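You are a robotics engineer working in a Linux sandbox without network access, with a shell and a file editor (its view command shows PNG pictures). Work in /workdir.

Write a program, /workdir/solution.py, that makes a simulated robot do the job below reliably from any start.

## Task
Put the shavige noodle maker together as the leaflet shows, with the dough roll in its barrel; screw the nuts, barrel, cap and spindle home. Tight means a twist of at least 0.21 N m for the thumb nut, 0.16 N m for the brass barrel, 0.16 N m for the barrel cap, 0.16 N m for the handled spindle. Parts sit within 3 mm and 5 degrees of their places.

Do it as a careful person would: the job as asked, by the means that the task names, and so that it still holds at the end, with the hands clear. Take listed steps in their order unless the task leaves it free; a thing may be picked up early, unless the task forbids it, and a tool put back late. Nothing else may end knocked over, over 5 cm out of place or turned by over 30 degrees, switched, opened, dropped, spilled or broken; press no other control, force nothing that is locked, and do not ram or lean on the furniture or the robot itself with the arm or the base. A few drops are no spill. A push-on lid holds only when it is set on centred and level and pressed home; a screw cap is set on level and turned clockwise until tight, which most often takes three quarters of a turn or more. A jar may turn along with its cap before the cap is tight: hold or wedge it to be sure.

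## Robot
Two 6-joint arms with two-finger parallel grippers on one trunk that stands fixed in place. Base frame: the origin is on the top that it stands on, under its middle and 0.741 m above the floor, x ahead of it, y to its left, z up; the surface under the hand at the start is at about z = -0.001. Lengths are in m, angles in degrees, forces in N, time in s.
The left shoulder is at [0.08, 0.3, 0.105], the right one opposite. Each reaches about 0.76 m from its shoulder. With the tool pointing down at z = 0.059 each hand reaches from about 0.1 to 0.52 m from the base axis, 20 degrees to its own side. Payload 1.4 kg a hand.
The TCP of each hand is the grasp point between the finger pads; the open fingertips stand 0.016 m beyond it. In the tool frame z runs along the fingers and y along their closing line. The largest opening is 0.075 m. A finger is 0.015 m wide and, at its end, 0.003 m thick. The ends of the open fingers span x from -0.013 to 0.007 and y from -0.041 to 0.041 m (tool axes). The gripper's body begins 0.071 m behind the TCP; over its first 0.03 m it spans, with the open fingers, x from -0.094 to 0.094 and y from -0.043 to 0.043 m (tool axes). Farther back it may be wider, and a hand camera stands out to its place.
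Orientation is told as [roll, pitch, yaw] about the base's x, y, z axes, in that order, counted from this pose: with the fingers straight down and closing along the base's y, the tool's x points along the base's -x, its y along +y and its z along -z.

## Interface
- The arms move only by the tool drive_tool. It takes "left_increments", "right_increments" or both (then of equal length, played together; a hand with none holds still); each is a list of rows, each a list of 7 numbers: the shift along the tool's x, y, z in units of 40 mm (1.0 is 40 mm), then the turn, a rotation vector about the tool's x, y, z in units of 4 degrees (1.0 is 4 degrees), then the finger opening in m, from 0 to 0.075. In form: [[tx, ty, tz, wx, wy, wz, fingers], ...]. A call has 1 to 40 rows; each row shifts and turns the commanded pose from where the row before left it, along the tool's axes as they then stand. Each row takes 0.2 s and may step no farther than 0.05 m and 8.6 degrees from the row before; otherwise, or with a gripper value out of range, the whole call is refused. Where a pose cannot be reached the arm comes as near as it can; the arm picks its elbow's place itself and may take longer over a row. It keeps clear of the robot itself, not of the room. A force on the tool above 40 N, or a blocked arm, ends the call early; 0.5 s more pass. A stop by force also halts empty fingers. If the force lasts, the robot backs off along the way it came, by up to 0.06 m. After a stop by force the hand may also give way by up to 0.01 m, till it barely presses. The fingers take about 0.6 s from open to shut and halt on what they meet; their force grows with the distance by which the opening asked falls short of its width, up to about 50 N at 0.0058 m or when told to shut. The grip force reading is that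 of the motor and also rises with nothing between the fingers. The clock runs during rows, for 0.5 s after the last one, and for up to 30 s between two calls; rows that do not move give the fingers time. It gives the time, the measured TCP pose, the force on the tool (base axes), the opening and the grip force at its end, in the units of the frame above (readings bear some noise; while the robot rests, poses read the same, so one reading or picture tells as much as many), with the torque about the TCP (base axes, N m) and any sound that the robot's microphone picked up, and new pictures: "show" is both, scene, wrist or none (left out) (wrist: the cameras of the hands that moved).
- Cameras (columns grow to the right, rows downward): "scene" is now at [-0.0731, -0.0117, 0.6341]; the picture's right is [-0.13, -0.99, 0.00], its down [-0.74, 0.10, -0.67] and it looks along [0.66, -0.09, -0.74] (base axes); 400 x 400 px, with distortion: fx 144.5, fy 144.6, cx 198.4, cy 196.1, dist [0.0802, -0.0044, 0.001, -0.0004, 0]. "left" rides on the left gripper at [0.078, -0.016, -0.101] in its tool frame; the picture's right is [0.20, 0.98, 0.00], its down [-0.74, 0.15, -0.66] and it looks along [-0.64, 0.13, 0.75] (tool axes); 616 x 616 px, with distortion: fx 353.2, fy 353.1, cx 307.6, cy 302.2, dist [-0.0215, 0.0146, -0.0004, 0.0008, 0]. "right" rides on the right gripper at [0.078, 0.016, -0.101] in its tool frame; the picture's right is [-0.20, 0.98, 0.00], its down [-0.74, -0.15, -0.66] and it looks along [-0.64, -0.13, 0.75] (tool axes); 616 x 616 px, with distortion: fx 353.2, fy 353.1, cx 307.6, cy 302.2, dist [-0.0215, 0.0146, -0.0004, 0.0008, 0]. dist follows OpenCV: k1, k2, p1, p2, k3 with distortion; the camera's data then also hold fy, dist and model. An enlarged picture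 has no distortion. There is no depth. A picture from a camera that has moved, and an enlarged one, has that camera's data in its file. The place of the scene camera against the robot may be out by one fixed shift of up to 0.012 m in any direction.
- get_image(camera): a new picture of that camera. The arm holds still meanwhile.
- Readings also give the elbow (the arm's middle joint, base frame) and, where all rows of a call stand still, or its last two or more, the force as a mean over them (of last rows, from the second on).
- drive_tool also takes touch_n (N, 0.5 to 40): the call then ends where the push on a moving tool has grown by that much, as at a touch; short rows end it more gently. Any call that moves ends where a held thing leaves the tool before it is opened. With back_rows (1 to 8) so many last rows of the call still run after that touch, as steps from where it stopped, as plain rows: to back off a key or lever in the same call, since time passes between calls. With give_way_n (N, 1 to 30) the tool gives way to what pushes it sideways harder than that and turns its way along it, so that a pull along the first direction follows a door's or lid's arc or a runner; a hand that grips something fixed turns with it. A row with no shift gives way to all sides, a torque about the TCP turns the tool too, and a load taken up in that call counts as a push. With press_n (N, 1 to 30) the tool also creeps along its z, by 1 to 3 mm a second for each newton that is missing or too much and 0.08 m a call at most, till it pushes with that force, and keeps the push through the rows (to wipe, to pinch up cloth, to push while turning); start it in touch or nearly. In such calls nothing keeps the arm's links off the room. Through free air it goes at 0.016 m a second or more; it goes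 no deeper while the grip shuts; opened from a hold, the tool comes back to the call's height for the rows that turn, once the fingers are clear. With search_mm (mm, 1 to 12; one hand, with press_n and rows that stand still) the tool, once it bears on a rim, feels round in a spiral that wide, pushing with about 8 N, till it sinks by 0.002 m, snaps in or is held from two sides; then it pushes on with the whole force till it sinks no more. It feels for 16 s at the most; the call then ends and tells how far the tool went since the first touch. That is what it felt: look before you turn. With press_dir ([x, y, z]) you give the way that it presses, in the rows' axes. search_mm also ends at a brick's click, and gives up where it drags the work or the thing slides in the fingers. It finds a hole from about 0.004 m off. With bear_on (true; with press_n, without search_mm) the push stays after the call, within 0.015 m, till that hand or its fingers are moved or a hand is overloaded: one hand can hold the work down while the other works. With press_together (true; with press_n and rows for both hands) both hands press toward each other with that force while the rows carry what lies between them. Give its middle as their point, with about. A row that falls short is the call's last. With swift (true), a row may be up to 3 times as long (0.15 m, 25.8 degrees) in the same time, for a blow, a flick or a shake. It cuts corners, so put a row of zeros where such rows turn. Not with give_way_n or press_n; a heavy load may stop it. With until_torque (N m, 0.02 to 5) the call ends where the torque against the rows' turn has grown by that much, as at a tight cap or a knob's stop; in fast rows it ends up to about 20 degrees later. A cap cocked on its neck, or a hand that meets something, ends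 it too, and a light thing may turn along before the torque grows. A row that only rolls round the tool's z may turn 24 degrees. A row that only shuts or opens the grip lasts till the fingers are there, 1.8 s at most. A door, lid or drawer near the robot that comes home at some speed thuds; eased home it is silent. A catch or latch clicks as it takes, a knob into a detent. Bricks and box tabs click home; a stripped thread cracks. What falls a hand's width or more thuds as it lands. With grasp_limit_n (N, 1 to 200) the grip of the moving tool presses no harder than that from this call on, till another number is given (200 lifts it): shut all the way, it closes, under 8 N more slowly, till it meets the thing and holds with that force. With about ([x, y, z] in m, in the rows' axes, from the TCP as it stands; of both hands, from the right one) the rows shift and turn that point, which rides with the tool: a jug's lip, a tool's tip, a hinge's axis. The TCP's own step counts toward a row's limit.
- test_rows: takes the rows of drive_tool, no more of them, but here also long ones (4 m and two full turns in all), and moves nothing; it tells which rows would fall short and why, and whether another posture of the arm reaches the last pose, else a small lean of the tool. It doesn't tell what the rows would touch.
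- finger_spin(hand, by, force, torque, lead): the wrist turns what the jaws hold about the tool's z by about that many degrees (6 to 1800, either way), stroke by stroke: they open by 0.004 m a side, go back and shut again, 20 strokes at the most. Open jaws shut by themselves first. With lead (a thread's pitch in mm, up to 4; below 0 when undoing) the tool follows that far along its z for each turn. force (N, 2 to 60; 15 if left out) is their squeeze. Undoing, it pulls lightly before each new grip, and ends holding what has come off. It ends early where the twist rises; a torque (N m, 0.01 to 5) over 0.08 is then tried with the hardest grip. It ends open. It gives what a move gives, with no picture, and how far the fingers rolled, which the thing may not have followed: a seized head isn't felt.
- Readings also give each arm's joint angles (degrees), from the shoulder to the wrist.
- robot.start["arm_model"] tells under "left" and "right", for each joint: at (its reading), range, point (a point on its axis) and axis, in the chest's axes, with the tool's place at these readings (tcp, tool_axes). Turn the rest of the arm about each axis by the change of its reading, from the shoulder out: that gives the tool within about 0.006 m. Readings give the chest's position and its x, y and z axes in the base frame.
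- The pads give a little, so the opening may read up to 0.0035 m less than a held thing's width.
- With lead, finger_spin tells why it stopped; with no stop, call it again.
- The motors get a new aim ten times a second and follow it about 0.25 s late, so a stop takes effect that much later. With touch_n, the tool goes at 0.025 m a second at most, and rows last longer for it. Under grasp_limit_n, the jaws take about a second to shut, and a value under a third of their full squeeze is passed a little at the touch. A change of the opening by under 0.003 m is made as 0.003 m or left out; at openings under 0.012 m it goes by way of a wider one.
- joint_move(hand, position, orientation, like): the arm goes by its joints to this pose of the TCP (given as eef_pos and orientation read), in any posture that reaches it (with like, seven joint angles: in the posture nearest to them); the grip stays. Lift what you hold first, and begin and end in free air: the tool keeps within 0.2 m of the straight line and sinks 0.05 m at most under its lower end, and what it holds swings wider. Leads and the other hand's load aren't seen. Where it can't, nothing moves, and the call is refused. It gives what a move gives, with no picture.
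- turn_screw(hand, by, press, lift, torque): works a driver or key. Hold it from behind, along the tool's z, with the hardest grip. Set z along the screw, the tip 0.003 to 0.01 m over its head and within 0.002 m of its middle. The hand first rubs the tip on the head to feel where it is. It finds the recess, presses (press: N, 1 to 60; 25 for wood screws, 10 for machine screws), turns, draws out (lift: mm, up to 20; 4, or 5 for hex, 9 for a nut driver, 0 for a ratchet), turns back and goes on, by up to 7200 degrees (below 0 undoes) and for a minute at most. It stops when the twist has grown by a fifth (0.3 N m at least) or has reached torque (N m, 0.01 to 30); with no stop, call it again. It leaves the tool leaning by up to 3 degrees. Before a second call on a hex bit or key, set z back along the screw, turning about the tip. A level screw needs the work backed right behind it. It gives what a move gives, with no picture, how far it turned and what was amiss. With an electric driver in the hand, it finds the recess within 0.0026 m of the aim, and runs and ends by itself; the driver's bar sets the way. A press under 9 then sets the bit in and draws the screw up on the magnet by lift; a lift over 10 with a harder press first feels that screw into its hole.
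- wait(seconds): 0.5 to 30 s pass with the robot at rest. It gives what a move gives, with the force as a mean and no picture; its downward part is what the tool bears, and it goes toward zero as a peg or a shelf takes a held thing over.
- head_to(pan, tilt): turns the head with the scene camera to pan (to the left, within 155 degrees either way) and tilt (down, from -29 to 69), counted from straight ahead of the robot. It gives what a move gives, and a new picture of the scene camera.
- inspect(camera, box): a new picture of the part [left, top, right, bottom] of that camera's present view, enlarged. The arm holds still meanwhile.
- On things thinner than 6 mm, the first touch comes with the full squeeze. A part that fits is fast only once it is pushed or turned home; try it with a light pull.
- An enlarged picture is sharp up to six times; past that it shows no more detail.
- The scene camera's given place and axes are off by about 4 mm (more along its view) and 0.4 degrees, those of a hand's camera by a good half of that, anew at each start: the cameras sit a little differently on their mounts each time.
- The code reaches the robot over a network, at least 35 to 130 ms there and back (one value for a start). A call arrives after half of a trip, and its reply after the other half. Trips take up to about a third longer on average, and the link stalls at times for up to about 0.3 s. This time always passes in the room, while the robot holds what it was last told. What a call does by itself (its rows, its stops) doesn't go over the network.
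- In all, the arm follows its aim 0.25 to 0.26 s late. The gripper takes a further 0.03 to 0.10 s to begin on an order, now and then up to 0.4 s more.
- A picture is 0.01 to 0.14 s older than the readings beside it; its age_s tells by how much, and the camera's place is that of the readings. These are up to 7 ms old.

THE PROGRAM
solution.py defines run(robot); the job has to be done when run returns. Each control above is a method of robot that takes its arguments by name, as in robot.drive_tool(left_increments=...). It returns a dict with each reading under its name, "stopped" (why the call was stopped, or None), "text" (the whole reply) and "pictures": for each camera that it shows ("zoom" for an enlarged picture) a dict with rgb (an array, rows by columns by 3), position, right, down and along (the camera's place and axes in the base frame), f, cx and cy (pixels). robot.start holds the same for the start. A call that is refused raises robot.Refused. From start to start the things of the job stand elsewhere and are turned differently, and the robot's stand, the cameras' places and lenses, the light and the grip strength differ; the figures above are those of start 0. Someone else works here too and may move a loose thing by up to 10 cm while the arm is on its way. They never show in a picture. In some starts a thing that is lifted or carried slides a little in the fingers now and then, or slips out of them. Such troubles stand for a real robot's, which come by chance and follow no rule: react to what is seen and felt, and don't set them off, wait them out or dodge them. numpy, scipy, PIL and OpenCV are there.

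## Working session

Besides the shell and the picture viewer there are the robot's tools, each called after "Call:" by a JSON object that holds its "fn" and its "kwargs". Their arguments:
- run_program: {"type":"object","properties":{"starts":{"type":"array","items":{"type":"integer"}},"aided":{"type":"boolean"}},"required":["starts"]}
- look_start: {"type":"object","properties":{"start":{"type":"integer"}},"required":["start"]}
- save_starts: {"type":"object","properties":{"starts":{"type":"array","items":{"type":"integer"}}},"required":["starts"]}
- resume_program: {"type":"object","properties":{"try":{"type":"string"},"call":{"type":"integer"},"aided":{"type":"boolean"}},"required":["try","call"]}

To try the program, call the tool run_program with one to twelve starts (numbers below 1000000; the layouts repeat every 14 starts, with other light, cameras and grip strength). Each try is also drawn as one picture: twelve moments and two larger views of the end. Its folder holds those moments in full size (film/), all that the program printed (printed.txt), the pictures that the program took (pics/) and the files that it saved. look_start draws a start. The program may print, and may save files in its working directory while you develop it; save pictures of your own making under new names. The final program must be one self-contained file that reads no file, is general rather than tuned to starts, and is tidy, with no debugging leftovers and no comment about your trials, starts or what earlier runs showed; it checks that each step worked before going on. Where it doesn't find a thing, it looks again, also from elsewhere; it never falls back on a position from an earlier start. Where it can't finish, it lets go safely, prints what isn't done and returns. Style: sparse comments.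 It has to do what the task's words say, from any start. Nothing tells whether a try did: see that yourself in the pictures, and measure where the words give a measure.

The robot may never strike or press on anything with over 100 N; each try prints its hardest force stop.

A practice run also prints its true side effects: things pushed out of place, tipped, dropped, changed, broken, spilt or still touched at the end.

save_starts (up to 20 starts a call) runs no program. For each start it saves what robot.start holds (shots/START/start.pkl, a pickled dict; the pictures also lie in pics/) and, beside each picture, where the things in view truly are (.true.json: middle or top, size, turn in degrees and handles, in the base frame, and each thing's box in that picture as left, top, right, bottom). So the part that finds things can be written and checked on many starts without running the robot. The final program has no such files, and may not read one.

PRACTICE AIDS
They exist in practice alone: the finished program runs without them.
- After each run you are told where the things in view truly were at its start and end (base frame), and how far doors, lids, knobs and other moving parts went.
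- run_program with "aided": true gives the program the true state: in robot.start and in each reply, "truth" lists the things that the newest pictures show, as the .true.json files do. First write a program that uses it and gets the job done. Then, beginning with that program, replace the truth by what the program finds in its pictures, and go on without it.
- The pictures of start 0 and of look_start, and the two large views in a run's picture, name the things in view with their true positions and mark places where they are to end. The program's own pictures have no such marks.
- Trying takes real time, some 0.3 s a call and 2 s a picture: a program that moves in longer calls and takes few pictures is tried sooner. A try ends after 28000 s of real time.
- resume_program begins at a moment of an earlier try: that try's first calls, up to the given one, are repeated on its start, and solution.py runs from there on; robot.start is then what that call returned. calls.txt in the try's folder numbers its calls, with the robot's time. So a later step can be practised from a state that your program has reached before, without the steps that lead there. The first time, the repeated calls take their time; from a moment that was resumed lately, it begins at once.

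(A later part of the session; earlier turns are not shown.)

```bash
cd /workdir/dev && cat e_chain.py f_body.py g_arm.py h_bench.py
```

```text
from d_vision import *


class Chain:
    """Kinematics of one arm: a yaw joint, three parallel pitch joints, a side tilt and a roll."""

    NEUTRAL = np.array([0, 0, 90, 0, 90, 0]) * DEG
    USED = [0, 1, 3, 4, 5, 6]
    FLEX = np.array([0, 1.7, 1.0, 4.6, 13, 0]) * DEG

    def __init__(self, model, chest):
        self.stand = np.eye(4)
        self.points = np.array(model["point"])[self.USED] + chest
        self.axes = unit(np.array(model["axis"])[self.USED])
        self.limits = np.array(model["range"])[self.USED] * DEG
        self.zero = np.array(model["at"])[self.USED] * DEG
        self.home = frame(np.add(model["tcp"], chest), rot(rotvec(np.array(model["tool_axes"]).T)))
        links = self.links(self.NEUTRAL)
        self.points = np.array([apply(L, p) for L, p in zip(links, self.points)])
        self.axes = np.round([L[:3, :3] @ a for L, a in zip(links, self.axes)])
        self.home = links[-1] @ self.home
        self.zero = self.NEUTRAL
        self.wrist = np.array([self.points[4, 0], self.points[0, 1], self.points[5, 2]])

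    def links(self, q):
        T, links = self.stand, []
        for j, (point, axis) in enumerate(zip(self.points, self.axes)):
            R = rot(np.multiply.outer(q[..., j] - self.zero[j], axis))
            T = T @ frame(point - R @ point, R)
            links.append(T)
        return np.stack(links, -3)

    def forward(self, q):
        return self.links(q)[..., -1, :, :] @ self.home

    def inverse(self, T):
        """Joint angles for tool poses, elbow up; nan where out of reach."""
        G = inv(self.stand) @ T @ inv(self.home)
        R = G[..., :3, :3]
        w = R @ self.wrist + G[..., :3, 3] - self.points[0]
        yaw = np.arctan2(w[..., 1], w[..., 0])
        R = rot(np.multiply.outer(-yaw, Z)) @ R
        pitch = np.arctan2(-R[..., 2, 0], R[..., 0, 0])
        side = np.arcsin(np.clip(R[..., 1, 0], -1, 1))
        roll = np.arctan2(-R[..., 1, 2], R[..., 1, 1])
        foot, upper, fore, hand = np.diff(np.vstack([self.points[:4], self.wrist]) @ [1, 0, -1j])
        span = np.hypot(w[..., 0], w[..., 1]) - 1j * w[..., 2] - foot - hand * np.exp(1j * pitch)
        cos = (abs(span) ** 2 - abs(upper) ** 2 - abs(fore) ** 2) / (2 * abs(upper * fore))
        elbow = np.arccos(np.clip(cos, -1, 1)) - np.angle(fore / upper)
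        shoulder = np.angle(span / (upper + fore * np.exp(1j * elbow)))
        q = np.stack([yaw, shoulder, elbow, wrap(pitch - shoulder - elbow), side, roll], -1)
        return np.where((abs(cos) < 1)[..., None], q * self.axes.sum(1) + self.zero, np.nan)

    def raised(self, q, height):
        """The posture with the tool that much higher, by shoulder and elbow alone."""
        goal, steps = self.forward(q)[:3, 3] + height * Z, np.eye(6)[1:3]
        for _ in range(4):
            here, *there = self.forward(np.vstack([q, q + 1e-6 * steps]))[:, :3, 3]
            effect = (there - here) / 1e-6
            q = q + np.linalg.solve(effect @ effect.T + 1e-3 * np.eye(2), effect @ (goal - here)) @ steps
        return q

    def droop(self, q):
        """How far the hand's weight bends each joint beyond its reading."""
        links = self.links(q)[..., :3, :]
        points = np.einsum("...jab,jb->...ja", links[..., :3], self.points) + links[..., 3]
        axes = np.einsum("...jab,jb->...ja", links[..., :3], self.axes)
        return self.FLEX * (np.cross(Z, points[..., 5:, :] - points) * axes).sum(-1)

    def margin(self, q):
        """How far the nearest joint is from the end of its range."""
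        return np.nan_to_num(np.minimum(q - self.limits[:, 0], self.limits[:, 1] - q), nan=-1.0).min(-1)
from e_chain import *


def finger(side):
    tip = [(5.8, 0, 16), (5.8, 2.5, 16), (-4.7, 0, 16), (-4.7, 2.5, 16)]
    knee = [(5.9, 0, -10.7), (5.9, 7.5, -10.7), (-17.6, 0, 1.2), (-17.6, 6, 1.2)]
    root = [(12, 5.7, -52), (6.1, 24.6, -52), (-77, 5.7, -52), (-77, 19.7, -52)]
    pieces = [(tip + knee, [(0, 1), (0, 2), (1, 5), (2, 6)]), (knee + root, [(2, 6)]),
              (box((-91, 12), (5, 33), (-68, -52)), [])]
    return [Block(np.multiply(corners, (1, side, 1)), lines=lines) for corners, lines in pieces]


def beads(a, b, radius, count):
    return np.c_[np.linspace(a, b, count), np.full(count, radius)]


def dots(solids, steps):
    return np.vstack([np.insert(s.skin(step * MM), 3, step * MM / 6, 1) for s, step in zip(solids, steps)])


OPEN = 0.075
FINGERS = {side: finger(side) for side in (-1, 1)}
PALM = [Block(box((-91, 9), (-46, 46), (-80, -60))), Block(box((-100, -12), (-32, 32), (-190, -80)))]
FINGER_DOTS = {side: dots(FINGERS[side], (6, 11, 16)) for side in FINGERS}
PALM_DOTS = dots(PALM[:1], (16,))
POLE = np.vstack([beads((0, 0, 0.02), (0, 0, 0.08), 0.062, 3), beads((0, 0, 0.1), (-0.02, 0, 0.6), 0.04, 14)])


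def gripper(tool, width):
    return [(FINGERS[side], tool @ frame(Y * side * width / 2)) for side in FINGERS] + [(PALM, tool)]


def carried(poses, balls):
    """Balls (x, y, z, radius) as they lie for each of the poses."""
    centres = balls[:, :3] @ np.swapaxes(poses[..., :3, :3], -1, -2) + poses[..., None, :3, 3]
    return np.concatenate([centres, np.broadcast_to(balls[:, 3:], centres.shape[:-1] + (1,))], -1)


def apart(a, b):
    """The least distance between two sets of balls."""
    p, q = a[..., :3], np.swapaxes(b[..., :3], -1, -2)
    squares = (p ** 2).sum(-1, keepdims=True) + (q ** 2).sum(-2, keepdims=True) - 2 * p @ q
    return (np.sqrt(np.maximum(squares, 0)) - a[..., 3:] - b[..., None, :, 3]).min((-1, -2))


class Hull:
    """The room that one arm takes up, as balls."""

    def __init__(self, chain, camera):
        self.chain = chain
        foot, shoulder, elbow, wrist, side, roll = chain.points
        self.links = [np.vstack([beads(foot * (1, 1, 0.2), foot, 0.042, 3), beads(shoulder, shoulder, 0.052, 1)]),
                      beads(shoulder, elbow, 0.04, 9),
                      np.vstack([beads(elbow, elbow + 0.06 * Z, 0.046, 3), beads(elbow + 0.06 * Z, wrist, 0.036, 9)]),
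                      beads(wrist + 0.03 * X, side + 0.03 * Z, 0.043, 3),
                      beads(chain.wrist, roll + 0.03 * X, 0.036, 3)]
        self.lens = np.vstack([beads(camera + (0.01, 0, -0.011), camera, 0.021, 1),
                               beads(camera, (-0.02, 0, -0.115), 0.009, 7),
                               beads((-0.086, 0, -0.09), (-0.086, 0, -0.105), 0.022, 2)])

    def hand(self, width):
        fingers = [FINGER_DOTS[side] + (0, side * width / 2, 0, 0) for side in FINGERS]
        return np.vstack(fingers + [PALM_DOTS, self.lens])

    def balls(self, q, hand):
        """The balls of each link and, last, those of the hand."""
        links = self.chain.links(q)
        poses = [links[..., k, :, :] for k in range(5)] + [links[..., 5, :, :] @ self.chain.home]
        return [carried(pose, balls) for pose, balls in zip(poses, self.links + [hand])]
from f_body import *


def camera_pose(picture):
    return frame(picture["position"], rot(rotvec(np.array([picture[k] for k in ("right", "down", "along")]).T)))


def line(start, end, count=6):
    return np.array([nudged(start, s * gap(start, end)) for s in np.linspace(0, 1, count + 1)[1:]])


class Arm:
    """One arm. Angles and poses are true ones: the readings plus the offsets that the cameras found."""

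    FRICTION = np.array([0.18, 0.5, 0.4, 0.5, 0.42, 0.36]) * DEG
    PLAY = np.array([0.14, 0.035, 0.025, 0.035, 0.03, 0.05]) * DEG
    JITTER = 0.18 * DEG

    def __init__(self, robot, side):
        start = robot.start
        self.robot, self.side, self.lens = robot, side, start["pictures"][side]
        self.chain = Chain(start["arm_model"][side], start["chest position"])
        self.offsets, self.links, self.load = np.zeros(6), None, None
        self.read(start)
        self.mount = self.given_mount = inv(self.chain.forward(self.motors)) @ camera_pose(self.lens)
        self.hull = Hull(self.chain, self.mount[:3, 3])
        self.opening = min(self.width, OPEN)
        self.forget_aim()

    @property
    def q(self):
        return self.links + self.offsets + self.sag

    @property
    def tool(self):
        return self.chain.forward(self.q)

    def note(self, reading):
        self.motors = self.chain.inverse(self.chain.stand @ reading)
        self.links = np.clip(self.motors if self.links is None else self.links,
                             self.motors - self.PLAY, self.motors + self.PLAY)
        self.sag = self.chain.droop(self.links)

    def read(self, reply):
        axes = Rotation.from_euler("xyz", reply[self.side + "_orientation"], degrees=True).as_matrix() @ DOWN
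        self.note(frame(reply[self.side + "_eef_pos"], axes))
        self.width, self.squeeze = reply[self.side + "_width"], reply[self.side + "_gripper_force"]
        self.force = np.array(reply[self.side + "_contact_force"])
        self.torque = np.array(reply[self.side + "_ft_torque"])

    def forget_aim(self):
        self.aim, self.bias, self.doubt = self.motors, np.zeros(6), np.full(6, DEG ** 2)

    def send(self, aims, **options):
        """Command these motor angles, one for each row; tells whether the call was stopped."""
        poses = self.chain.forward(np.vstack([self.aim, aims]))
        steps = inv(poses[:-1]) @ poses[1:]
        rows = np.c_[steps[:, :3, 3] / 0.04, rotvec(steps[:, :3, :3]) / (4 * DEG), np.full(len(aims), self.opening)]
        for first in range(0, len(rows), 40):
            reply = self.robot.drive_tool(**{self.side + "_increments": rows[first:first + 40].tolist()}, **options)
            self.read(reply)
            if reply["stopped"]:
                self.forget_aim()
                return reply["stopped"]
        self.aim = aims[-1]
        return None

    def follow(self, path, pace=1.0, free=True, **options):
        """Go through the joint angles of path, leading each joint by its friction."""
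        path = np.vstack([self.q, path])
        if np.isnan(path).any():
            raise Trouble("a pose is out of reach")
        dense = np.vstack([path[:1]] + [np.linspace(a, b, 9)[1:] for a, b in zip(path, path[1:])])
        poses = self.chain.forward(dense)
        steps = inv(poses[:-1]) @ poses[1:]
        effort = np.maximum(norm(steps[:, :3, 3], axis=1) / 0.036, norm(rotvec(steps[:, :3, :3]), axis=1) / (7 * DEG))
        done = np.r_[0, np.cumsum(effort + 1e-9)] / pace
        count = int(done[-1] + 0.8 * min(done[-1], 1.25)) + 1
        shares = np.minimum(1, 0.5 + np.minimum(np.arange(count), np.arange(count)[::-1]))
        marks = np.r_[0, np.cumsum(shares)] / shares.sum() * done[-1]
        way = np.array([np.interp(marks, done, column) for column in dense.T]).T
        way -= self.offsets + self.chain.droop(way)
        lead, aims = np.zeros(6), []
        for before, after in zip(way, way[1:]):
            lead = np.clip(lead + (after - before) / (0.25 * DEG), -1, 1)
            aims += self.rows_to(aims[-1] if aims else self.aim, after + self.bias + lead * (self.FRICTION + self.PLAY))
        stopped = self.send(aims, **options)
        if free and not stopped:
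            self.learn(lead)
        return stopped

    def rows_to(self, start, end):
        twist = gap(self.chain.forward(start), self.chain.forward(end))
        return list(np.linspace(start, end, int(max(norm(twist[:3]) / 0.048, norm(twist[3:]) / (8.4 * DEG))) + 2)[1:])

    def learn(self, lead):
        """Keep track of how far the joints rest off their command, beyond friction."""
        surprise = self.aim - self.motors - self.bias - lead * self.FRICTION
        if abs(self.aim - self.motors).max() > 5 * DEG:
            self.forget_aim()
            return
        self.doubt = self.doubt + (0.04 * DEG) ** 2
        gain = (abs(lead) == 1) * self.doubt / (self.doubt + self.JITTER ** 2)
        self.bias, self.doubt = self.bias + gain * surprise, (1 - gain) * self.doubt

    def straight(self, pose, pace=1.0, free=True, **options):
        return self.follow(self.chain.inverse(line(self.tool, pose)), pace, free, **options)

    def nudge(self, pose, twist, tolerance):
        """Move a pose that rides with the tool by a small twist, with as few joints as that takes."""
        ride = inv(self.tool) @ pose
        effect = np.array([gap(pose, T @ ride) for T in self.chain.forward(self.q + 1e-6 * np.eye(6))]).T
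        effect, wanted = effect / 1e-6 / tolerance[:, None], twist / tolerance
        used = effect * (np.arange(1, 64)[:, None, None] >> np.arange(6) & 1)
        squares = np.swapaxes(used, 1, 2) @ used
        moves = np.linalg.solve(squares + np.eye(6) / (10 * DEG) ** 2, (wanted @ used)[..., None])
        cost = (((used @ moves)[..., 0] - wanted) ** 2).sum(1) + np.einsum("nii", squares) * (0.6 * self.JITTER) ** 2
        move = moves[cost.argmin(), :, 0]
        way = np.sign(move)
        strain = np.clip(way * (self.aim - self.motors - self.bias), 0.85 * self.FRICTION, 1.6 * self.FRICTION)
        slack = way * self.PLAY - abs(way) * (self.motors - self.links)
        return self.send(self.rows_to(self.aim, self.motors + self.bias + move + slack + way * strain))

    def open(self, width):
        self.opening = min(width, OPEN)
        self.send([self.aim])

    def shut(self, force):
        self.opening = 0.0
        self.send([self.aim], grasp_limit_n=force)
from g_arm import *


class Thing:
    def __init__(self, kind, pose):
        self.kind, self.solids, self.pose = kind, SHAPES[kind], pose
        self.skin = SKINS[kind]
        self.middle = (self.skin.max(0) + self.skin.min(0)) / 2 * Z
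        self.reach = norm(self.skin - self.middle, axis=1).max()

    @property
    def centre(self):
        return apply(self.pose, self.middle)


SKINS = {kind: np.vstack([s.skin(6 * MM) for s in solids]) for kind, solids in SHAPES.items()}


class Bench:
    """What is known of the table and the things on it, and the ways of the arms among them."""

    FAR = 0.03

    def __init__(self, robot):
        self.robot, self.things, self.table = robot, [], -0.004
        self.arms = [Arm(robot, side) for side in ("left", "right")]
        self.lens, self.scene_fix = robot.start["pictures"]["scene"], np.eye(4)

    def room(self, balls, skip=()):
        """For each set of balls, how far it keeps from the things, counted up to FAR."""
        flat, owner = balls.reshape(-1, 4), np.repeat(np.arange(len(balls)), balls.shape[1])
        room, low, high = np.full(len(balls), self.FAR), flat.min(0), flat.max(0)
        for thing in self.things:
            centre, reach = thing.centre, thing.reach + self.FAR
            if thing in skip or norm(np.clip(centre, low[:3], high[:3]) - centre) > reach + high[3]:
                continue
            near = np.flatnonzero(abs(flat[:, 2] - centre[2]) < reach + flat[:, 3])
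            near = near[norm(flat[near, :3] - centre, axis=1) < reach + flat[near, 3]]
            local = apply(inv(thing.pose), flat[near, :3])
            for solid in thing.solids:
                np.minimum.at(room, owner[near], solid.distance(local) - flat[near, 3])
        return room

    def clearance(self, arm, q, hand, skip=(), graze=0.0):
        """For each row of joint angles, the least distance to anything; the table counts as graze farther off."""
        result = np.full(len(q), -1.0)
        other = self.arms[arm is self.arms[0]]
        fixed = [POLE] + other.hull.balls(other.q, other.hull.hand(other.width)[::-9])
        reached = np.flatnonzero(arm.chain.margin(q - arm.offsets) > 1.5 * DEG)
        for rows in np.array_split(reached, len(reached) // 64 + 1) if len(reached) else ():
            links = arm.hull.balls(q[rows], hand)
            balls = np.concatenate(links[2:], 1)
            outer = np.concatenate(links[3:5] + [links[5][:, hand[:, 3] > 2 * MM], links[5][:, ::12]], 1)
            result[rows] = np.min([self.room(balls, skip), (balls[..., 2] - balls[..., 3]).min(1) - self.table + graze,
                                   apart(outer, np.concatenate(links[:2], 1)) + 0.004,
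                                   apart(np.concatenate([links[2], outer], 1), np.vstack(fixed)) + 0.004], 0)
        return result

    def hand(self, arm, width=None):
        """The balls of a hand with what it holds."""
        balls = arm.hull.hand(arm.width if width is None else width)
        if arm.load:
            balls = np.vstack([balls, np.insert(apply(arm.load.grip, arm.load.skin[::3]), 3, 2 * MM, 1)])
        return balls

    def route(self, arm, goal):
        """Joint angles to pass on the way to goal, keeping well clear but for the two ends."""
        hand, skip = self.hand(arm, None if arm.load else arm.opening), [arm.load]
        ends = np.array([arm.q, goal])
        places, slack = arm.chain.forward(ends)[:, :3, 3], self.clearance(arm, ends, hand, skip)

        def passable(q):
            away = norm(arm.chain.forward(q)[:, None, :3, 3] - places, axis=2)
            need = np.minimum(0.022, (slack - 0.003 + 0.15 * away).min(1))
            return self.clearance(arm, q, hand, skip) >= need

        def joined(a, b):
            way = np.linspace(a, b, int(norm((b - a) * [1, 1, 1, .6, .6, .4]) / (2.5 * DEG)) + 2)
            return passable(way[3::7]).all() and passable(way).all()

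        if joined(*ends):
            return ends[1:]
        trees, rng = [[ends[:1]], [ends[1:]]], np.random.default_rng(0)
        vias = np.array([arm.chain.raised(q, height) for height in (0.04, 0.1, 0.18) for q in ends])
        for scale in (10, 20, 30, 45, 60, 60):
            vias = vias[passable(vias) & (abs(arm.chain.inverse(arm.chain.forward(vias)) - vias).max(1) < 1e-3)]
            for via in vias[:14]:
                ways = [next((np.vstack([way, via]) for way in sorted(tree, key=lambda w: norm(w[-1] - via))[:4]
                              if joined(way[-1], via)), None) for tree in trees]
                if all(way is not None for way in ways):
                    way = [*ways[0], *ways[1][-2::-1]]
                    for k in range(len(way) - 2, 0, -1):
                        if len(way) > 3 and joined(way[k - 1], way[k + 1]):
                            del way[k]
                    return way[1:]
                for tree, way in zip(trees, ways):
                    tree += [] if way is None else [way]
            vias = np.linspace(*ends, 80) + rng.normal(0, scale * DEG, (80, 6)) * [.6, 1, 1, 1, .5, .5]
            vias = vias[norm(vias[:, None] - ends, axis=2).sum(1).argsort()]
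        raise Trouble("no clear way for the %s arm" % arm.side)

    def travel(self, arm, goal):
        return arm.follow(self.route(arm, goal))

    def look(self, arm, points):
        """An enlarged view of the points, by the camera of that arm or, for None, the scene camera."""
        lens = arm.lens if arm else self.lens
        c = apply(inv(arm.tool @ arm.mount if arm else self.scene_fix @ camera_pose(lens)), points)
        x = np.clip(c[:, :2] / np.maximum(c[:, 2:], 0.01), -2, 2)
        r2, size = (x ** 2).sum(1, keepdims=True), len(lens["rgb"])
        u = x * (1 + lens["dist"][0] * r2 + lens["dist"][1] * r2 ** 2) * lens["f"] + [lens["cx"], lens["cy"]]
        u = np.clip(u, 0, size)
        half = max(np.ptp(u, axis=0).max() / 2, size / 12)
        middle = np.clip((u.max(0) + u.min(0)) / 2, half, size - half)
        corners = [int(round(v)) for v in np.r_[middle - half, middle + half]]
        picture = self.robot.inspect(camera=arm.side if arm else "scene", box=corners)["pictures"]["zoom"]
        if arm:
            arm.note(camera_pose(picture) @ inv(arm.given_mount))
        pose = arm.tool @ arm.mount if arm else self.scene_fix @ camera_pose(picture)
        return View(picture["rgb"], picture["f"], (picture["cx"], picture["cy"]), pose,
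                    gripper(arm.tool, arm.width) if arm else [])
```

```bash
cd /workdir/dev && cat i_sight.py j_hands.py devtools.py exp1.py aid.py ../solution.py ../tools/show.py ../tools/ed.py
```

```text
from h_bench import *


def around(things, margin):
    points = np.vstack([apply(thing.pose, thing.skin[::5]) for thing in things])
    return np.vstack([points + margin * axis for axis in np.vstack([np.eye(3), -np.eye(3)])])


class Sight(Bench):
    """Measuring things with the cameras, and the arms' errors with them."""

    def __init__(self, robot):
        super().__init__(robot)
        self.built, self.sightings = [], []

    @property
    def base(self):
        return self.built[0]

    def match(self, things, view, prior, search=False, guesses=None):
        """Fit things that keep their places against the first of them; nothing is moved yet."""
        eye, first = view.pose[:3, 3], things[0]
        solids = [Group(t.solids, inv(first.pose) @ t.pose) for t in things]

        def in_line(a, b):
            (p, q), sizes = (a.centre - eye, b.centre - eye), np.array([a.reach, b.reach])
            return norm(unit(p) - unit(q)) < (sizes / norm([p, q], axis=1)).sum()

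        view = view.behind([(t.solids, t.pose) for t in self.things
                            if t not in things and any(in_line(t, u) for u in things)])
        if not search:
            return Fit(solids, first.pose, prior, [view])
        scale = view.f / norm(first.centre - eye)
        return locate(solids, guesses or [first.pose], prior, [view], int(np.clip(scale * prior[0, 0] ** 0.5 / 7, 2, 8)))

    def shift(self, things, pose):
        change = pose @ inv(things[0].pose)
        for thing in things:
            thing.pose = change @ thing.pose

    def viewpoints(self, arm, point, near, far, lowest, count=600):
        """Joint angles from which the hand's camera has the point well in its picture."""
        rng = np.random.default_rng(1)
        yaw = heading(point - arm.chain.points[0]) + rng.uniform(-110, 110, count) * DEG
        axes = grip_axes(yaw, rng.uniform(-20, 45, count) * DEG) @ rot(np.outer(rng.uniform(-30, 30, count) * DEG, X))
        seen = apply(arm.mount, np.outer(rng.uniform(near, far, count), unit(np.array([0, -0.42, 1]))))
        poses = frame(point - np.einsum("nij,nj->ni", axes, seen), axes)
        q = arm.chain.inverse(poses[poses[:, 2, 3] > self.table + lowest])
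        q = q[arm.chain.margin(q) > 7 * DEG]
        return q[self.clearance(arm, q, self.hand(arm), [arm.load]) >= self.FAR]

    def sight_base(self, arm, prior):
        view = self.look(arm, around([self.base], 2 * prior[0, 0] ** 0.5))
        fit = self.match([self.base], view, prior, search=True)
        self.debug("base", view, [self.base], fit)
        if fit.score > 0.5 and fit.seen > 0.4:
            scatter = inv(fit.info + inv(spread(30, 10))) + spread(0.4, 0.15)
            self.sightings.append((arm, arm.links + arm.sag if arm else None, inv(view.pose) @ fit.pose,
                                   inv(np.linalg.cholesky(scatter))))
            self.reconcile()
            return True
        return False

    def reconcile(self):
        """Solve for the poses of base, scene camera and arms, the joints' offsets and the cameras' mounts."""
        arm_sizes = [np.array([12, 5, 3, 0.4, 0.8, 0.5]) * TWIST, np.array([0, 0.4, 0.6, 2.5, 2, 2]) * DEG,
                     np.array([2.3, 2, 2.5, 0.2, 0.2, 0.2]) * TWIST]
        sizes = np.array([(30, 30, 30, 0, 0, 6) * TWIST, (6, 6, 6, 0.3, 0.3, 0.3) * TWIST] + 2 * arm_sizes)
        base, scene = frame(self.base.pose[:3, 3], rot(Z * heading(self.base.pose[:3, 0]))), camera_pose(self.lens)

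        def misses(x):
            twists = x.reshape(sizes.shape) * sizes
            self.base.pose, self.scene_fix = nudged(base, twists[0]), nudged(scene, twists[1]) @ inv(scene)
            for arm, (stand, offsets, mount) in zip(self.arms, (twists[2:5], twists[5:])):
                arm.offsets, arm.mount = offsets, nudged(arm.given_mount, mount)
                arm.chain.stand = nudged(frame(arm.chain.points[0]), stand) @ frame(-arm.chain.points[0])
            cameras = {None: iter([self.scene_fix @ scene] * len(self.sightings))}
            for arm in {s[0] for s in self.sightings} - {None}:
                q = np.array([s[1] for s in self.sightings if s[0] is arm]) + arm.offsets
                cameras[arm] = iter(arm.chain.forward(q) @ arm.mount)
            return np.concatenate([x] + [weight @ gap(self.base.pose, next(cameras[arm]) @ seen)
                                         for arm, _, seen, weight in self.sightings])

        left = misses(least_squares(misses, np.zeros(sizes.size), method="lm", xtol=1e-4).x)
        self.log("reconcile", left[48:].reshape(-1, 6).std(0), self.base.pose[:3, 3] / MM)
        self.table = self.base.pose[2, 3]

    def calibrate(self, arm):
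        choices = self.viewpoints(arm, self.base.centre - 0.02 * Z, 0.21, 0.5, 0.15, 1500)
        visited, good = [], 0
        while good < 8 and len(visited) < min(14, len(choices)):
            novelty = norm(choices[:, None] - (visited or [arm.q]), axis=2).min(1)
            visited.append(choices[novelty.argmax() if visited else novelty.argmin()])
            self.travel(arm, visited[-1])
            good += self.sight_base(arm, spread(13, 3) if good < 2 else spread(6, 1.5))
        if good < 4:
            raise Trouble("the %s hand's camera does not find the base" % arm.side)
        self.log(arm.side, "offsets", arm.offsets / DEG, "mount", gap(arm.given_mount, arm.mount)[:3] / MM)
from i_sight import *

# Height of the fingertips on the part and its width there (mm), and the squeeze (N).
HOLDS = {"cup": (17, 62, 15), "leg": (30, 24, 25), "collar": (9.5, 49, 40), "nut": (4, 27, 25), "sieve": (6, 41, 20),
         "barrel": (30, 49, 40), "dough": (23, 38, 3.5), "piston": (15.5, 14, 20), "cap": (6, 58.6, 40),
         "spindle": (56, 18, 40)}
PAD = np.array([-1, 0, 8]) * MM
YAWS = np.arange(36) * 10 * DEG
LEVEL = (0.3, 0.3, 0)


def grasp(kind, yaw, lean):
    """Tool poses in the frame of a part."""
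    axes = grip_axes(yaw, lean)
    drop = -(axes[..., 2, :] @ (FINGERS[1][0].corners[:4] - PAD).T).min(-1)
    return frame(np.multiply.outer(HOLDS[kind][0] * MM + drop, Z) - axes @ PAD, axes)


class Hands(Sight):
    """Picking things up and setting them down."""

    def stations(self, arm, kind, lean, poses, skip):
        """For each of YAWS, the least clearance of a hand that has a part at all of these poses."""
        hand = arm.hull.hand(min(HOLDS[kind][1] * MM + 0.012, OPEN))
        return np.min([self.clearance(arm, arm.chain.inverse(frame(p[:3, 3]) @ grasp(kind, YAWS, lean)), hand, skip)
                       for p in poses], 0)

    def check(self, arm, thing, shift, search):
        """Measure a thing on the table anew."""
        view = self.look(arm, around([thing], (3 * shift + 4) * MM))
        prior = spread((shift, shift, 1.5), (2, 2, 4 if thing.kind in ("collar", "spindle") else 0))
        fit = self.match([thing], view, prior, search)
        self.debug("check", view, [thing], fit)
        if fit.score < 0.3:
            raise Trouble("the %s is not where it was" % thing.kind)
        thing.pose = fit.pose

    def pick(self, arm, thing, hold):
        _, width, force = HOLDS[thing.kind]
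        arm.opening = min(width * MM + 0.02, OPEN)
        self.travel(arm, arm.chain.inverse(shifted(thing.pose @ hold, 0.06 * Z)))
        self.check(arm, thing, 6, True)
        arm.straight(thing.pose @ hold, pace=0.4)
        self.log("at grasp", gap(arm.tool, thing.pose @ hold) / TWIST)
        self.check(arm, thing, 2, True)
        for _ in range(3):
            miss = gap(arm.tool, thing.pose @ hold)
            self.log("miss", miss / TWIST)
            if norm(miss[:3]) < 1.5 * MM:
                break
            arm.nudge(arm.tool, miss, np.r_[[MM] * 3, [1.5 * DEG] * 3])
        arm.shut(force)
        self.log("shut", arm.width / MM, arm.squeeze)
        thing.grip, arm.load = inv(arm.tool) @ thing.pose, thing
        arm.doubt += (0.3 * DEG) ** 2
        arm.straight(shifted(arm.tool, 0.06 * Z), pace=0.5)
        self.log("lifted", arm.width / MM, arm.squeeze, arm.force, arm.bias / DEG)

    def compare(self, arm, targets, shift):
        """Measure the held part and the things it is to meet in one picture."""
        part = arm.load
        part.pose = arm.tool @ part.grip
        view = self.look(arm, around([part] + targets, (3 * shift + 3) * MM))
        part.pose = arm.tool @ part.grip
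        fit = self.match([part], view, spread(shift, (2, 2, 2 if part.kind in ("collar", "spindle") else 0)), shift > 1)
        self.debug("held", view, [part], fit)
        part.pose, part.grip = fit.pose, inv(arm.tool) @ fit.pose
        fit = self.match(targets, view, spread(shift, (0.3, 0.3, 0.5)), shift > 1)
        self.debug("target", view, targets, fit)
        self.shift(targets + [t for t in self.built if t not in targets], fit.pose)

    def miss(self, arm, goal):
        part = arm.load
        part.pose = arm.tool @ part.grip
        miss = gap(part.pose, goal)
        if part.kind != "collar":
            miss[3:] = swing(part.pose[:3, 2], goal[:3, 2])
        return miss

    def align(self, arm, targets, place):
        """Bring the held part to a place given in the frame of the first target."""
        part = arm.load
        tolerance = np.r_[0.45 * MM, 0.45 * MM, 1.5 * MM, 1.2 * DEG, 1.2 * DEG, (0.45 if part.kind == "collar" else 20) * DEG]
        for attempt in range(10):
            self.compare(arm, targets, 1)
            miss = self.miss(arm, targets[0].pose @ place)
            self.log("align", miss / TWIST)
            if norm(miss / tolerance) < 1.6 + 0.1 * attempt:
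                return
            arm.nudge(part.pose, miss, tolerance)

    def bring(self, arm, goal, pace=0.4, free=True):
        twist = self.miss(arm, goal)
        return arm.straight(nudged(arm.load.pose, twist) @ inv(arm.load.grip), pace, free)

    def release(self, arm):
        part, arm.load = arm.load, None
        part.pose = arm.tool @ part.grip
        arm.open(arm.width + 0.014)
        arm.doubt += (0.3 * DEG) ** 2
import os, time, pickle
from d_vision import *
np.set_printoptions(precision=2, suppress=True, linewidth=200)
U = np.r_[[MM] * 3, [DEG] * 3]


class Rec:
    """robot wrapper: counts calls, logs (pictures as png refs are in pics/)"""
    def __init__(s, robot):
        s.r = robot; s.start = robot.start; s.Refused = robot.Refused; s.n = 0; s.t = 0; s.truth = []; s.real = 0; s.last = robot.start
        s.f = open('calls.log', 'w')
    def __getattr__(s, n):
        if n.startswith('__'): raise AttributeError(n)
        def f(**k):
            s.n += 1; t = time.time()
            r = getattr(s.r, n)(**k); s.real += time.time() - t
            s.t = r.get('time', s.t); s.truth = r.get('truth') or s.truth; s.last = r
            extra = [l for l in r['text'].split('\n') if not l.startswith(('time', 'left_', 'right_', 'chest', 'head', 'left joints', 'right joints', 'truth'))]
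            print(s.n, s.t, n, {a: (len(b) if a.endswith('increments') else b) for a, b in k.items()}, r.get('stopped'), ' | '.join(extra)[:300], file=s.f, flush=True)
            return r
        return f


def overlay(view, bodies, sz=420, gamma=.7):
    ls = [Outline(s, T, view, 7) for s, T in bodies]; px = np.vstack([l.pixels for l in ls] + [np.zeros((0, 2))])
    H, W = view.rgb.shape[:2]; s = sz / max(W, H)
    im = cv2.resize((255 * (view.rgb / 255.) ** gamma).astype(np.uint8), None, fx=s, fy=s, interpolation=cv2.INTER_AREA)
    for l, c in zip(ls, [(255, 0, 0), (0, 255, 0), (0, 255, 255), (255, 0, 255)] * 20):
        for u in (l.pixels + .5) * s - .5: cv2.circle(im, tuple(np.round(u * 16).astype(int)), 9, c, -1, cv2.LINE_AA, 4)
    return im


class Debug:
    def log(self, *a):
        with open('log.txt', 'a') as f:
            print('%d %.0fs' % (self.robot.n, self.robot.t), *[round(float(x), 2) if isinstance(x, (float, np.floating)) else x for x in a], file=f)
    def debug(self, tag, view, things, fit):
        os.makedirs('dbg', exist_ok=True)
        first = things[0]; rel = [(t.kind, inv(first.pose) @ t.pose) for t in things]
        others = [(t.kind, t.pose) for t in self.things if t not in things and norm(t.pose[:3, 3] - first.pose[:3, 3]) < .2]
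        name = 'dbg/%04d_%s_%s' % (self.robot.n, tag, first.kind)
        self.log('  ', tag, first.kind, 'score %.2f seen %.2f' % (fit.score, fit.seen), gap(first.pose, fit.pose) / U)
        pickle.dump(dict(jpg=cv2.imencode('.jpg', view.rgb, [cv2.IMWRITE_JPEG_QUALITY, 97, cv2.IMWRITE_JPEG_SAMPLING_FACTOR, cv2.IMWRITE_JPEG_SAMPLING_FACTOR_444])[1], f=view.f, centre=view.centre, pose=view.pose,
                         screens=[T for _, T in view.screens], rel=rel, others=others, guess=first.pose, fit=fit.pose, score=fit.score, truth=self.robot.truth), open(name + '.pkl', 'wb'))
    def save(self, name):
        r = self.robot; self.log('SAVE', name)
        for o in [self] + self.arms: o.robot = None
        self.calls = r.n
        pickle.dump(self.__dict__, open('state_%s.pkl' % name, 'wb'))
        for o in [self] + self.arms: o.robot = r
    def restore(self, robot, path):
        self.__dict__.update(pickle.load(open(path, 'rb'))); robot.n = self.calls
        for o in [self] + self.arms: o.robot = robot
        for t in self.things: t.__dict__.update({k: v for k, v in type(t)(t.kind, t.pose).__dict__.items() if k in ('solids', 'skin', 'middle', 'reach') or k not in t.__dict__})
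from j_hands import *
from devtools import *
from aid import KIND
class Exp(Hands, Debug):
    def truth(self):
        seen={}
        for a,y in zip(self.arms,(1,-1)):
            T=frame([0.1,0.6*y,0.3],grip_axes(80*y*DEG,40*DEG)); a.follow([a.chain.inverse(frame([0.36,.3*y,.25],grip_axes(0.,30*DEG))),a.chain.inverse(T)])
        seen={0:dict(name='press base',centre=[.322,-.337],foot_top_z=[-.002],yaw=-92),1:dict(name='spindle holder',centre=[.439,-.654],foot_top_z=[-.002],yaw=-92)}
        for t in self.robot.start['truth']: seen[(t['name'],tuple(t['centre']))]=t
        for t in seen.values():
            if t['name'] in KIND:
                th=Thing(KIND[t['name']],frame([*t['centre'][:2],t['foot_top_z'][0]],rot(Z*(t['yaw']+90)*DEG)))
                if any(o.kind==th.kind and norm(o.centre-th.centre)<.01 for o in self.things): continue
                self.things.append(th)
                if th.kind=='base': self.built.append(th)
        self.table=self.base.pose[2,3]
        self.sight_base(None,spread(8,1))
        for th in self.things:
            if th.kind in('collar',):
                v=self.look(None,around([th],.04)); f=self.match([th],v,spread((12,12,1),(0,0,8)),True,[th.pose@frame(R=rot(Z*a*DEG)) for a in range(0,180,10)]); self.debug('init',v,[th],f); th.pose=f.pose
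    def choose(self,arm,thing,poses,screw=False,leans=range(-10,50,10)):
        best=None; hand=arm.hull.hand(min(HOLDS[thing.kind][1]*MM+.02,OPEN))
        for lean in np.array(leans)*DEG:
            G=grasp(thing.kind,YAWS,lean); P=thing.pose@G
            c=np.minimum(self.clearance(arm,arm.chain.inverse(P),hand,[thing],.01),self.clearance(arm,arm.chain.inverse(shifted(P,.06*Z)),hand,[thing]))
            c=np.minimum(c,.012)/MM-abs(arm.chain.inverse(P)[:,5])
            st=self.stations(arm,thing.kind,lean,poses,[thing]); qg=arm.chain.inverse(frame(poses[-1][:3,3])@G)
            s=np.minimum(st,.008)/MM+np.minimum(arm.chain.margin(qg)/DEG,6)-abs(qg[:,5]); s=np.nan_to_num(s,nan=-999)
            for i in range(36):
                if thing.kind=='spindle' and i%18: continue
                for j in range(36):
                    if thing.kind=='collar' and abs(wrap(YAWS[j]-YAWS[i]-heading(poses[0][:3,0]),120*DEG))>5*DEG: continue
                    v=np.nan_to_num(c[i],nan=-999)+s[j]-abs(lean)/DEG/8+(screw*(st>.002).sum()/3)
                    if best is None or v>best[0]: best=(v,lean,i,j,c[i],st)
        self.log('choose',thing.kind,best[1]/DEG,best[2:5],np.round(best[5]/MM).clip(-9).astype(int))
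        return best[1],YAWS[best[2]],YAWS[best[3]]
    def fetch(self,arm,kind,targets,seat,mouth,**k):
        thing=next(t for t in self.things if t.kind==kind and t not in self.built)
        at=lambda z: targets[0].pose@shifted(seat,Z*z*MM)
        lean,a,b=self.choose(arm,thing,[at(0),at(mouth+15)],**k)
        self.pick(arm,thing,grasp(kind,a,lean)); self.lean=lean
        yaw=b-a-heading(at(0)[:3,0])
        if kind=='collar': yaw-=wrap(yaw,120*DEG)
        seat=seat@frame(R=rot(Z*yaw)); self.seat=seat; self.targets=targets
        self.travel(arm,arm.chain.inverse(at(max(mouth+15,95*(kind=='cup')))@inv(thing.grip)))
        self.compare(arm,targets,2.5); self.bring(arm,at(mouth+4))
        self.align(arm,targets,shifted(seat,Z*(mouth+3)*MM))
        return thing,at
    def lower(self,arm,at,zs):
        for z in zs:
            self.bring(arm,at(z),pace=.25,free=False); self.log('lower',z,self.miss(arm,at(0))/U*-1,arm.force,arm.torque)
    def enter(self,arm,at,depth):
        tol=np.r_[.4*MM,.4*MM,MM,2.5*DEG,2.5*DEG,2*DEG]
        m=self.miss(arm,at(0)); m[2]=-depth*MM; m[3:]=0
        arm.nudge(arm.load.pose,m,tol); self.log('enter',self.miss(arm,at(0))/U*-1,arm.force,arm.torque)
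    def leave(self,arm,thing):
        if arm.load: self.release(arm)
        if thing not in self.built: self.built.append(thing)
        v=self.look(arm,around([thing],.015)); f=self.match([thing],v,spread((1,1,4),(1,1,1)),True); self.debug('placed',v,[thing],f); thing.pose=f.pose
        self.robot.get_image(camera=arm.side)
        self.log('placed',thing.kind,gap(np.eye(4),inv(self.base.pose)@thing.pose)/U,[(t['centre'],t['foot_top_z'],t['tilt']) for t in self.robot.truth if KIND.get(t['name']) in (thing.kind,'base')])
        T=shifted(arm.tool,.045*Z)
        while arm.chain.margin(arm.chain.inverse(T)-arm.offsets)<2*DEG: T=turned(T,T[:3,3],-DEG*np.cross(Z,unit(T[:3,3]-arm.chain.points[0])))
        arm.straight(T,pace=.5)
from i_sight import *
KIND={'press base':'base','steel catch cup':'cup','teak leg':'leg','three-armed collar':'collar','thumb nut':'nut','noodle sieve':'sieve','brass barrel':'barrel','steamed dough roll':'dough','teak piston':'piston','barrel cap':'cap','handled spindle':'spindle','spindle holder':'holder'}
def all_truth(layout):
    import json,glob
    out={}
    for f in glob.glob('/workdir/shots/%d/pics/*.true.json'%layout):
        for t in json.load(open(f))['things']: out[(t['name'],tuple(t['centre']))]=t
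    return list(out.values())
import sys; sys.path.insert(0,'/workdir/dev')
from exp1 import *
def run(robot):
    e=Exp.__new__(Exp); e.restore(Rec(robot),'../013_start10/state_cal.pkl'); arm=e.arms[1]
    B=[e.base]
    try:
        th,at=e.fetch(arm,'cup',B,frame(Z*.012),4); e.enter(arm,at,8); e.leave(arm,th)
        for S in STUDS:
            th,at=e.fetch(arm,'leg',B,shifted(S,Z*.012),83); e.enter(arm,at,9); e.lower(arm,at,(65,0)); e.leave(arm,th)
        e.save('legs')
        th,at=e.fetch(arm,'collar',B,frame(Z*.072),23); e.enter(arm,at,9); e.lower(arm,at,(8,-1)); e.leave(arm,th)
        e.save('collar')
    finally: e.save('end')
# show.py run cols size pattern... : overlays of debug fits -> v/a.png
import sys,glob,pickle,os; sys.path.insert(0,'/workdir/dev'); sys.path.insert(0,'/workdir/tools')
from f_body import *
from devtools import overlay, U
from lm import mont
def get(f):
    d=pickle.load(open(f,'rb')); sc=[(s,T) for s,T in zip([FINGERS[-1],FINGERS[1],PALM]*2,d['screens'])]
    v=View(cv2.imdecode(d['jpg'],1),d['f'],d['centre'],d['pose'],sc+[(SHAPES[k],T) for k,T in d['others']])
    return d,v,[Group(SHAPES[k],T) for k,T in d['rel']]
if __name__=='__main__':
    raw='raw' in sys.argv; fs=[f for p in sys.argv[4:] for f in sorted(glob.glob(f'/workdir/runs/{sys.argv[1]}/dbg/*{p}*.pkl'))]; ims=[]
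    fs=fs[:int(os.environ.get('N',24))]
    for f in fs:
        d,v,s=get(f); ims.append(overlay(v,[] if raw else [(s,d['fit'])],int(sys.argv[3])))
    mont(ims,int(sys.argv[2]),int(sys.argv[3]),[f.split('/')[-3][9:]+' '+os.path.basename(f)[:-4] for f in fs])
def sub(f,a,b):
    f='/workdir/dev/'+f; s=open(f).read(); assert a in s,(f,a); open(f,'w').write(s.replace(a,b))
def between(f,a,b,new):
    f='/workdir/dev/'+f; s=open(f).read(); i=s.index(a); j=s.index(b,i+1) if b else len(s); open(f,'w').write(s[:i]+new+s[j:])
```

View /workdir/start0/pics/000_scene.png

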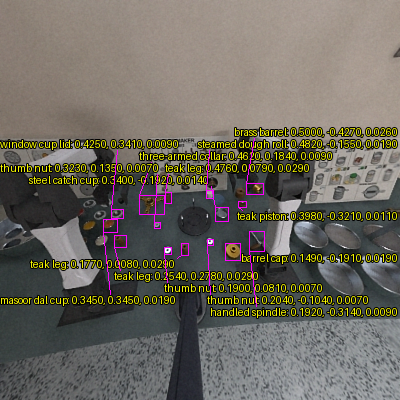

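```bash
cd /workdir && ls runs/014_start10 runs/014_start10/film v | head -80; tail -30 runs/014_start10/calls.txt; tail -32 runs/014_start10/log.txt
```

```text
runs/014_start10:
calls.log
calls.txt
dbg
film
film.png
log.txt
pics
printed.txt
solution.py
state_collar.pkl
state_end.pkl
state_legs.pkl

runs/014_start10/film:
00_0s.png
01_17s.png
02_34s.png
03_56s.png
04_68s.png
05_81s.png
06_95s.png
07_106s.png
08_119s.png
09_141s.png
10_158s.png
11_171s.png

v:
a.png
107 138.7 s inspect
108 139.6 s drive_tool
109 140.8 s drive_tool
110 143.3 s drive_tool
111 144.4 s drive_tool
112 144.5 s inspect
113 144.7 s get_image
114 146.2 s drive_tool
115 149.6 s drive_tool
116 149.8 s inspect
117 151.7 s drive_tool
118 151.9 s inspect
119 153.0 s drive_tool
120 153.9 s drive_tool
121 154.8 s drive_tool
122 156.0 s drive_tool
123 157.7 s drive_tool
124 161.4 s drive_tool
125 161.6 s inspect
126 162.8 s drive_tool
127 163.0 s inspect
128 163.9 s drive_tool
129 164.2 s inspect
130 165.2 s drive_tool
131 166.4 s drive_tool
132 167.9 s drive_tool
133 169.2 s drive_tool
134 169.3 s inspect
135 169.6 s get_image
136 171.0 s drive_tool
107 138s    target base score 0.76 seen 0.63 [-0.02 -0.01  0.01 -0.    0.01  0.  ]
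107 138s align [-0.77  0.36  0.53 -0.13 -0.22  0.  ]
108 140s enter [-0.85  0.55 75.87  1.04  2.39 -0.  ] [-2.3  0.8  0.1] [-0.02  0.07 -0.01]
109 141s lower 65 [ 0.04  0.53 64.51  0.17  0.14  0.  ] [ 6.9 -2.3  3.2] [ 0.    0.15 -0.01]
110 143s lower 0 [-0.33 -0.2   1.02  0.02  0.12 -0.  ] [-0.4  0.   3. ] [ 0.07  0.09 -0.02]
112 144s    placed leg score 0.71 seen 0.90 [ 0.14  0.1  -1.6   0.03  0.04 -0.  ]
113 144s placed leg [-33.19 -57.26  11.42   0.14   0.11  72.22] [([0.389, -0.339, 0.04], [0.01, 0.07], 0), ([0.29, -0.279, 0.04], [0.01, 0.07], 0), ([0.287, -0.393, 0.04], [0.01, 0.07], 0), ([0.322, -0.337, 0.046], [-0.002, 0.093], 0)]
114 146s SAVE legs
114 146s choose collar 0.0 (31, 31, np.float64(11.937160156184813)) [26 25 24 23 19 17 18 18 21 23 24 25 -9 -9 -9 -9 -9 -9 -9 -9 -9 -9 -9 25 27 25 24 23 19 17 18 17 21 23 24 25]
116 150s    check collar score 0.68 seen 0.97 [-7.65 -3.63 -2.6  -0.15  0.03 -0.34]
117 152s at grasp [ 0.71 -1.26 -1.84  0.04  0.17  0.15]
118 152s    check collar score 0.64 seen 0.77 [ 1.42 -0.69 -0.85  0.49 -0.55  0.09]
118 152s miss [ 1.42 -2.36 -2.39  0.56 -0.46  0.24]
119 153s miss [-0.44 -1.99 -1.16  0.29 -0.03 -0.06]
120 154s miss [-0.58 -1.27 -1.35  0.52  0.05 -0.06]
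122 156s shut 54.4 36.7
123 158s lifted 49.3 37.9 [-2.3 -1.1 -5.4] [ 0.08 -0.65 -0.67  0.82  0.22  0.02]
125 161s    held collar score 0.38 seen 0.82 [-1.79  2.   -0.41 -0.01  1.13 -0.83]
125 161s    target base score 0.69 seen 0.49 [-0.53  0.38 -0.15 -0.05  0.12 -0.03]
127 163s    held collar score 0.36 seen 0.82 [ 0.06 -0.18 -0.18 -0.11 -0.03 -0.06]
127 163s    target base score 0.72 seen 0.42 [ 0.81  0.11  0.26  0.12 -0.19 -0.  ]
127 163s align [-1.09  0.98 -1.69  0.15 -0.27 -0.05]
129 164s    held collar score 0.36 seen 0.82 [-0.05  0.12  0.11  0.06  0.   -0.11]
129 164s    target base score 0.68 seen 0.43 [-0.78  0.12 -0.4  -0.01  0.1   0.05]
129 164s align [-0.36 -0.12 -0.88 -0.23 -0.49  0.11]
130 165s enter [-0.04  0.23 23.5   0.62  1.41 -0.03] [-5.   0.6 -0.2] [ 0.11 -0.3  -0.14]
131 166s lower 8 [ 0.73 -0.11 23.53 -0.24 -1.52 -0.32] [ 4.8 -2.  10.6] [-0.31  0.53  0.  ]
132 168s lower -1 [ 1.15 -0.22 22.52 -0.37 -2.   -0.33] [ 5.1 -1.9 19.5] [-0.4   0.89 -0.06]
134 169s    placed collar score 0.37 seen 0.79 [-1.06  0.14  1.51  0.5   1.59 -0.62]
135 169s placed collar [ 0.15 -0.1  96.04  0.13 -0.41 -0.95] [([0.338, -0.337, 0.103], [0.093, 0.113], 0), ([0.322, -0.337, 0.046], [-0.002, 0.093], 0)]
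136 171s SAVE collar
136 171s SAVE end
```

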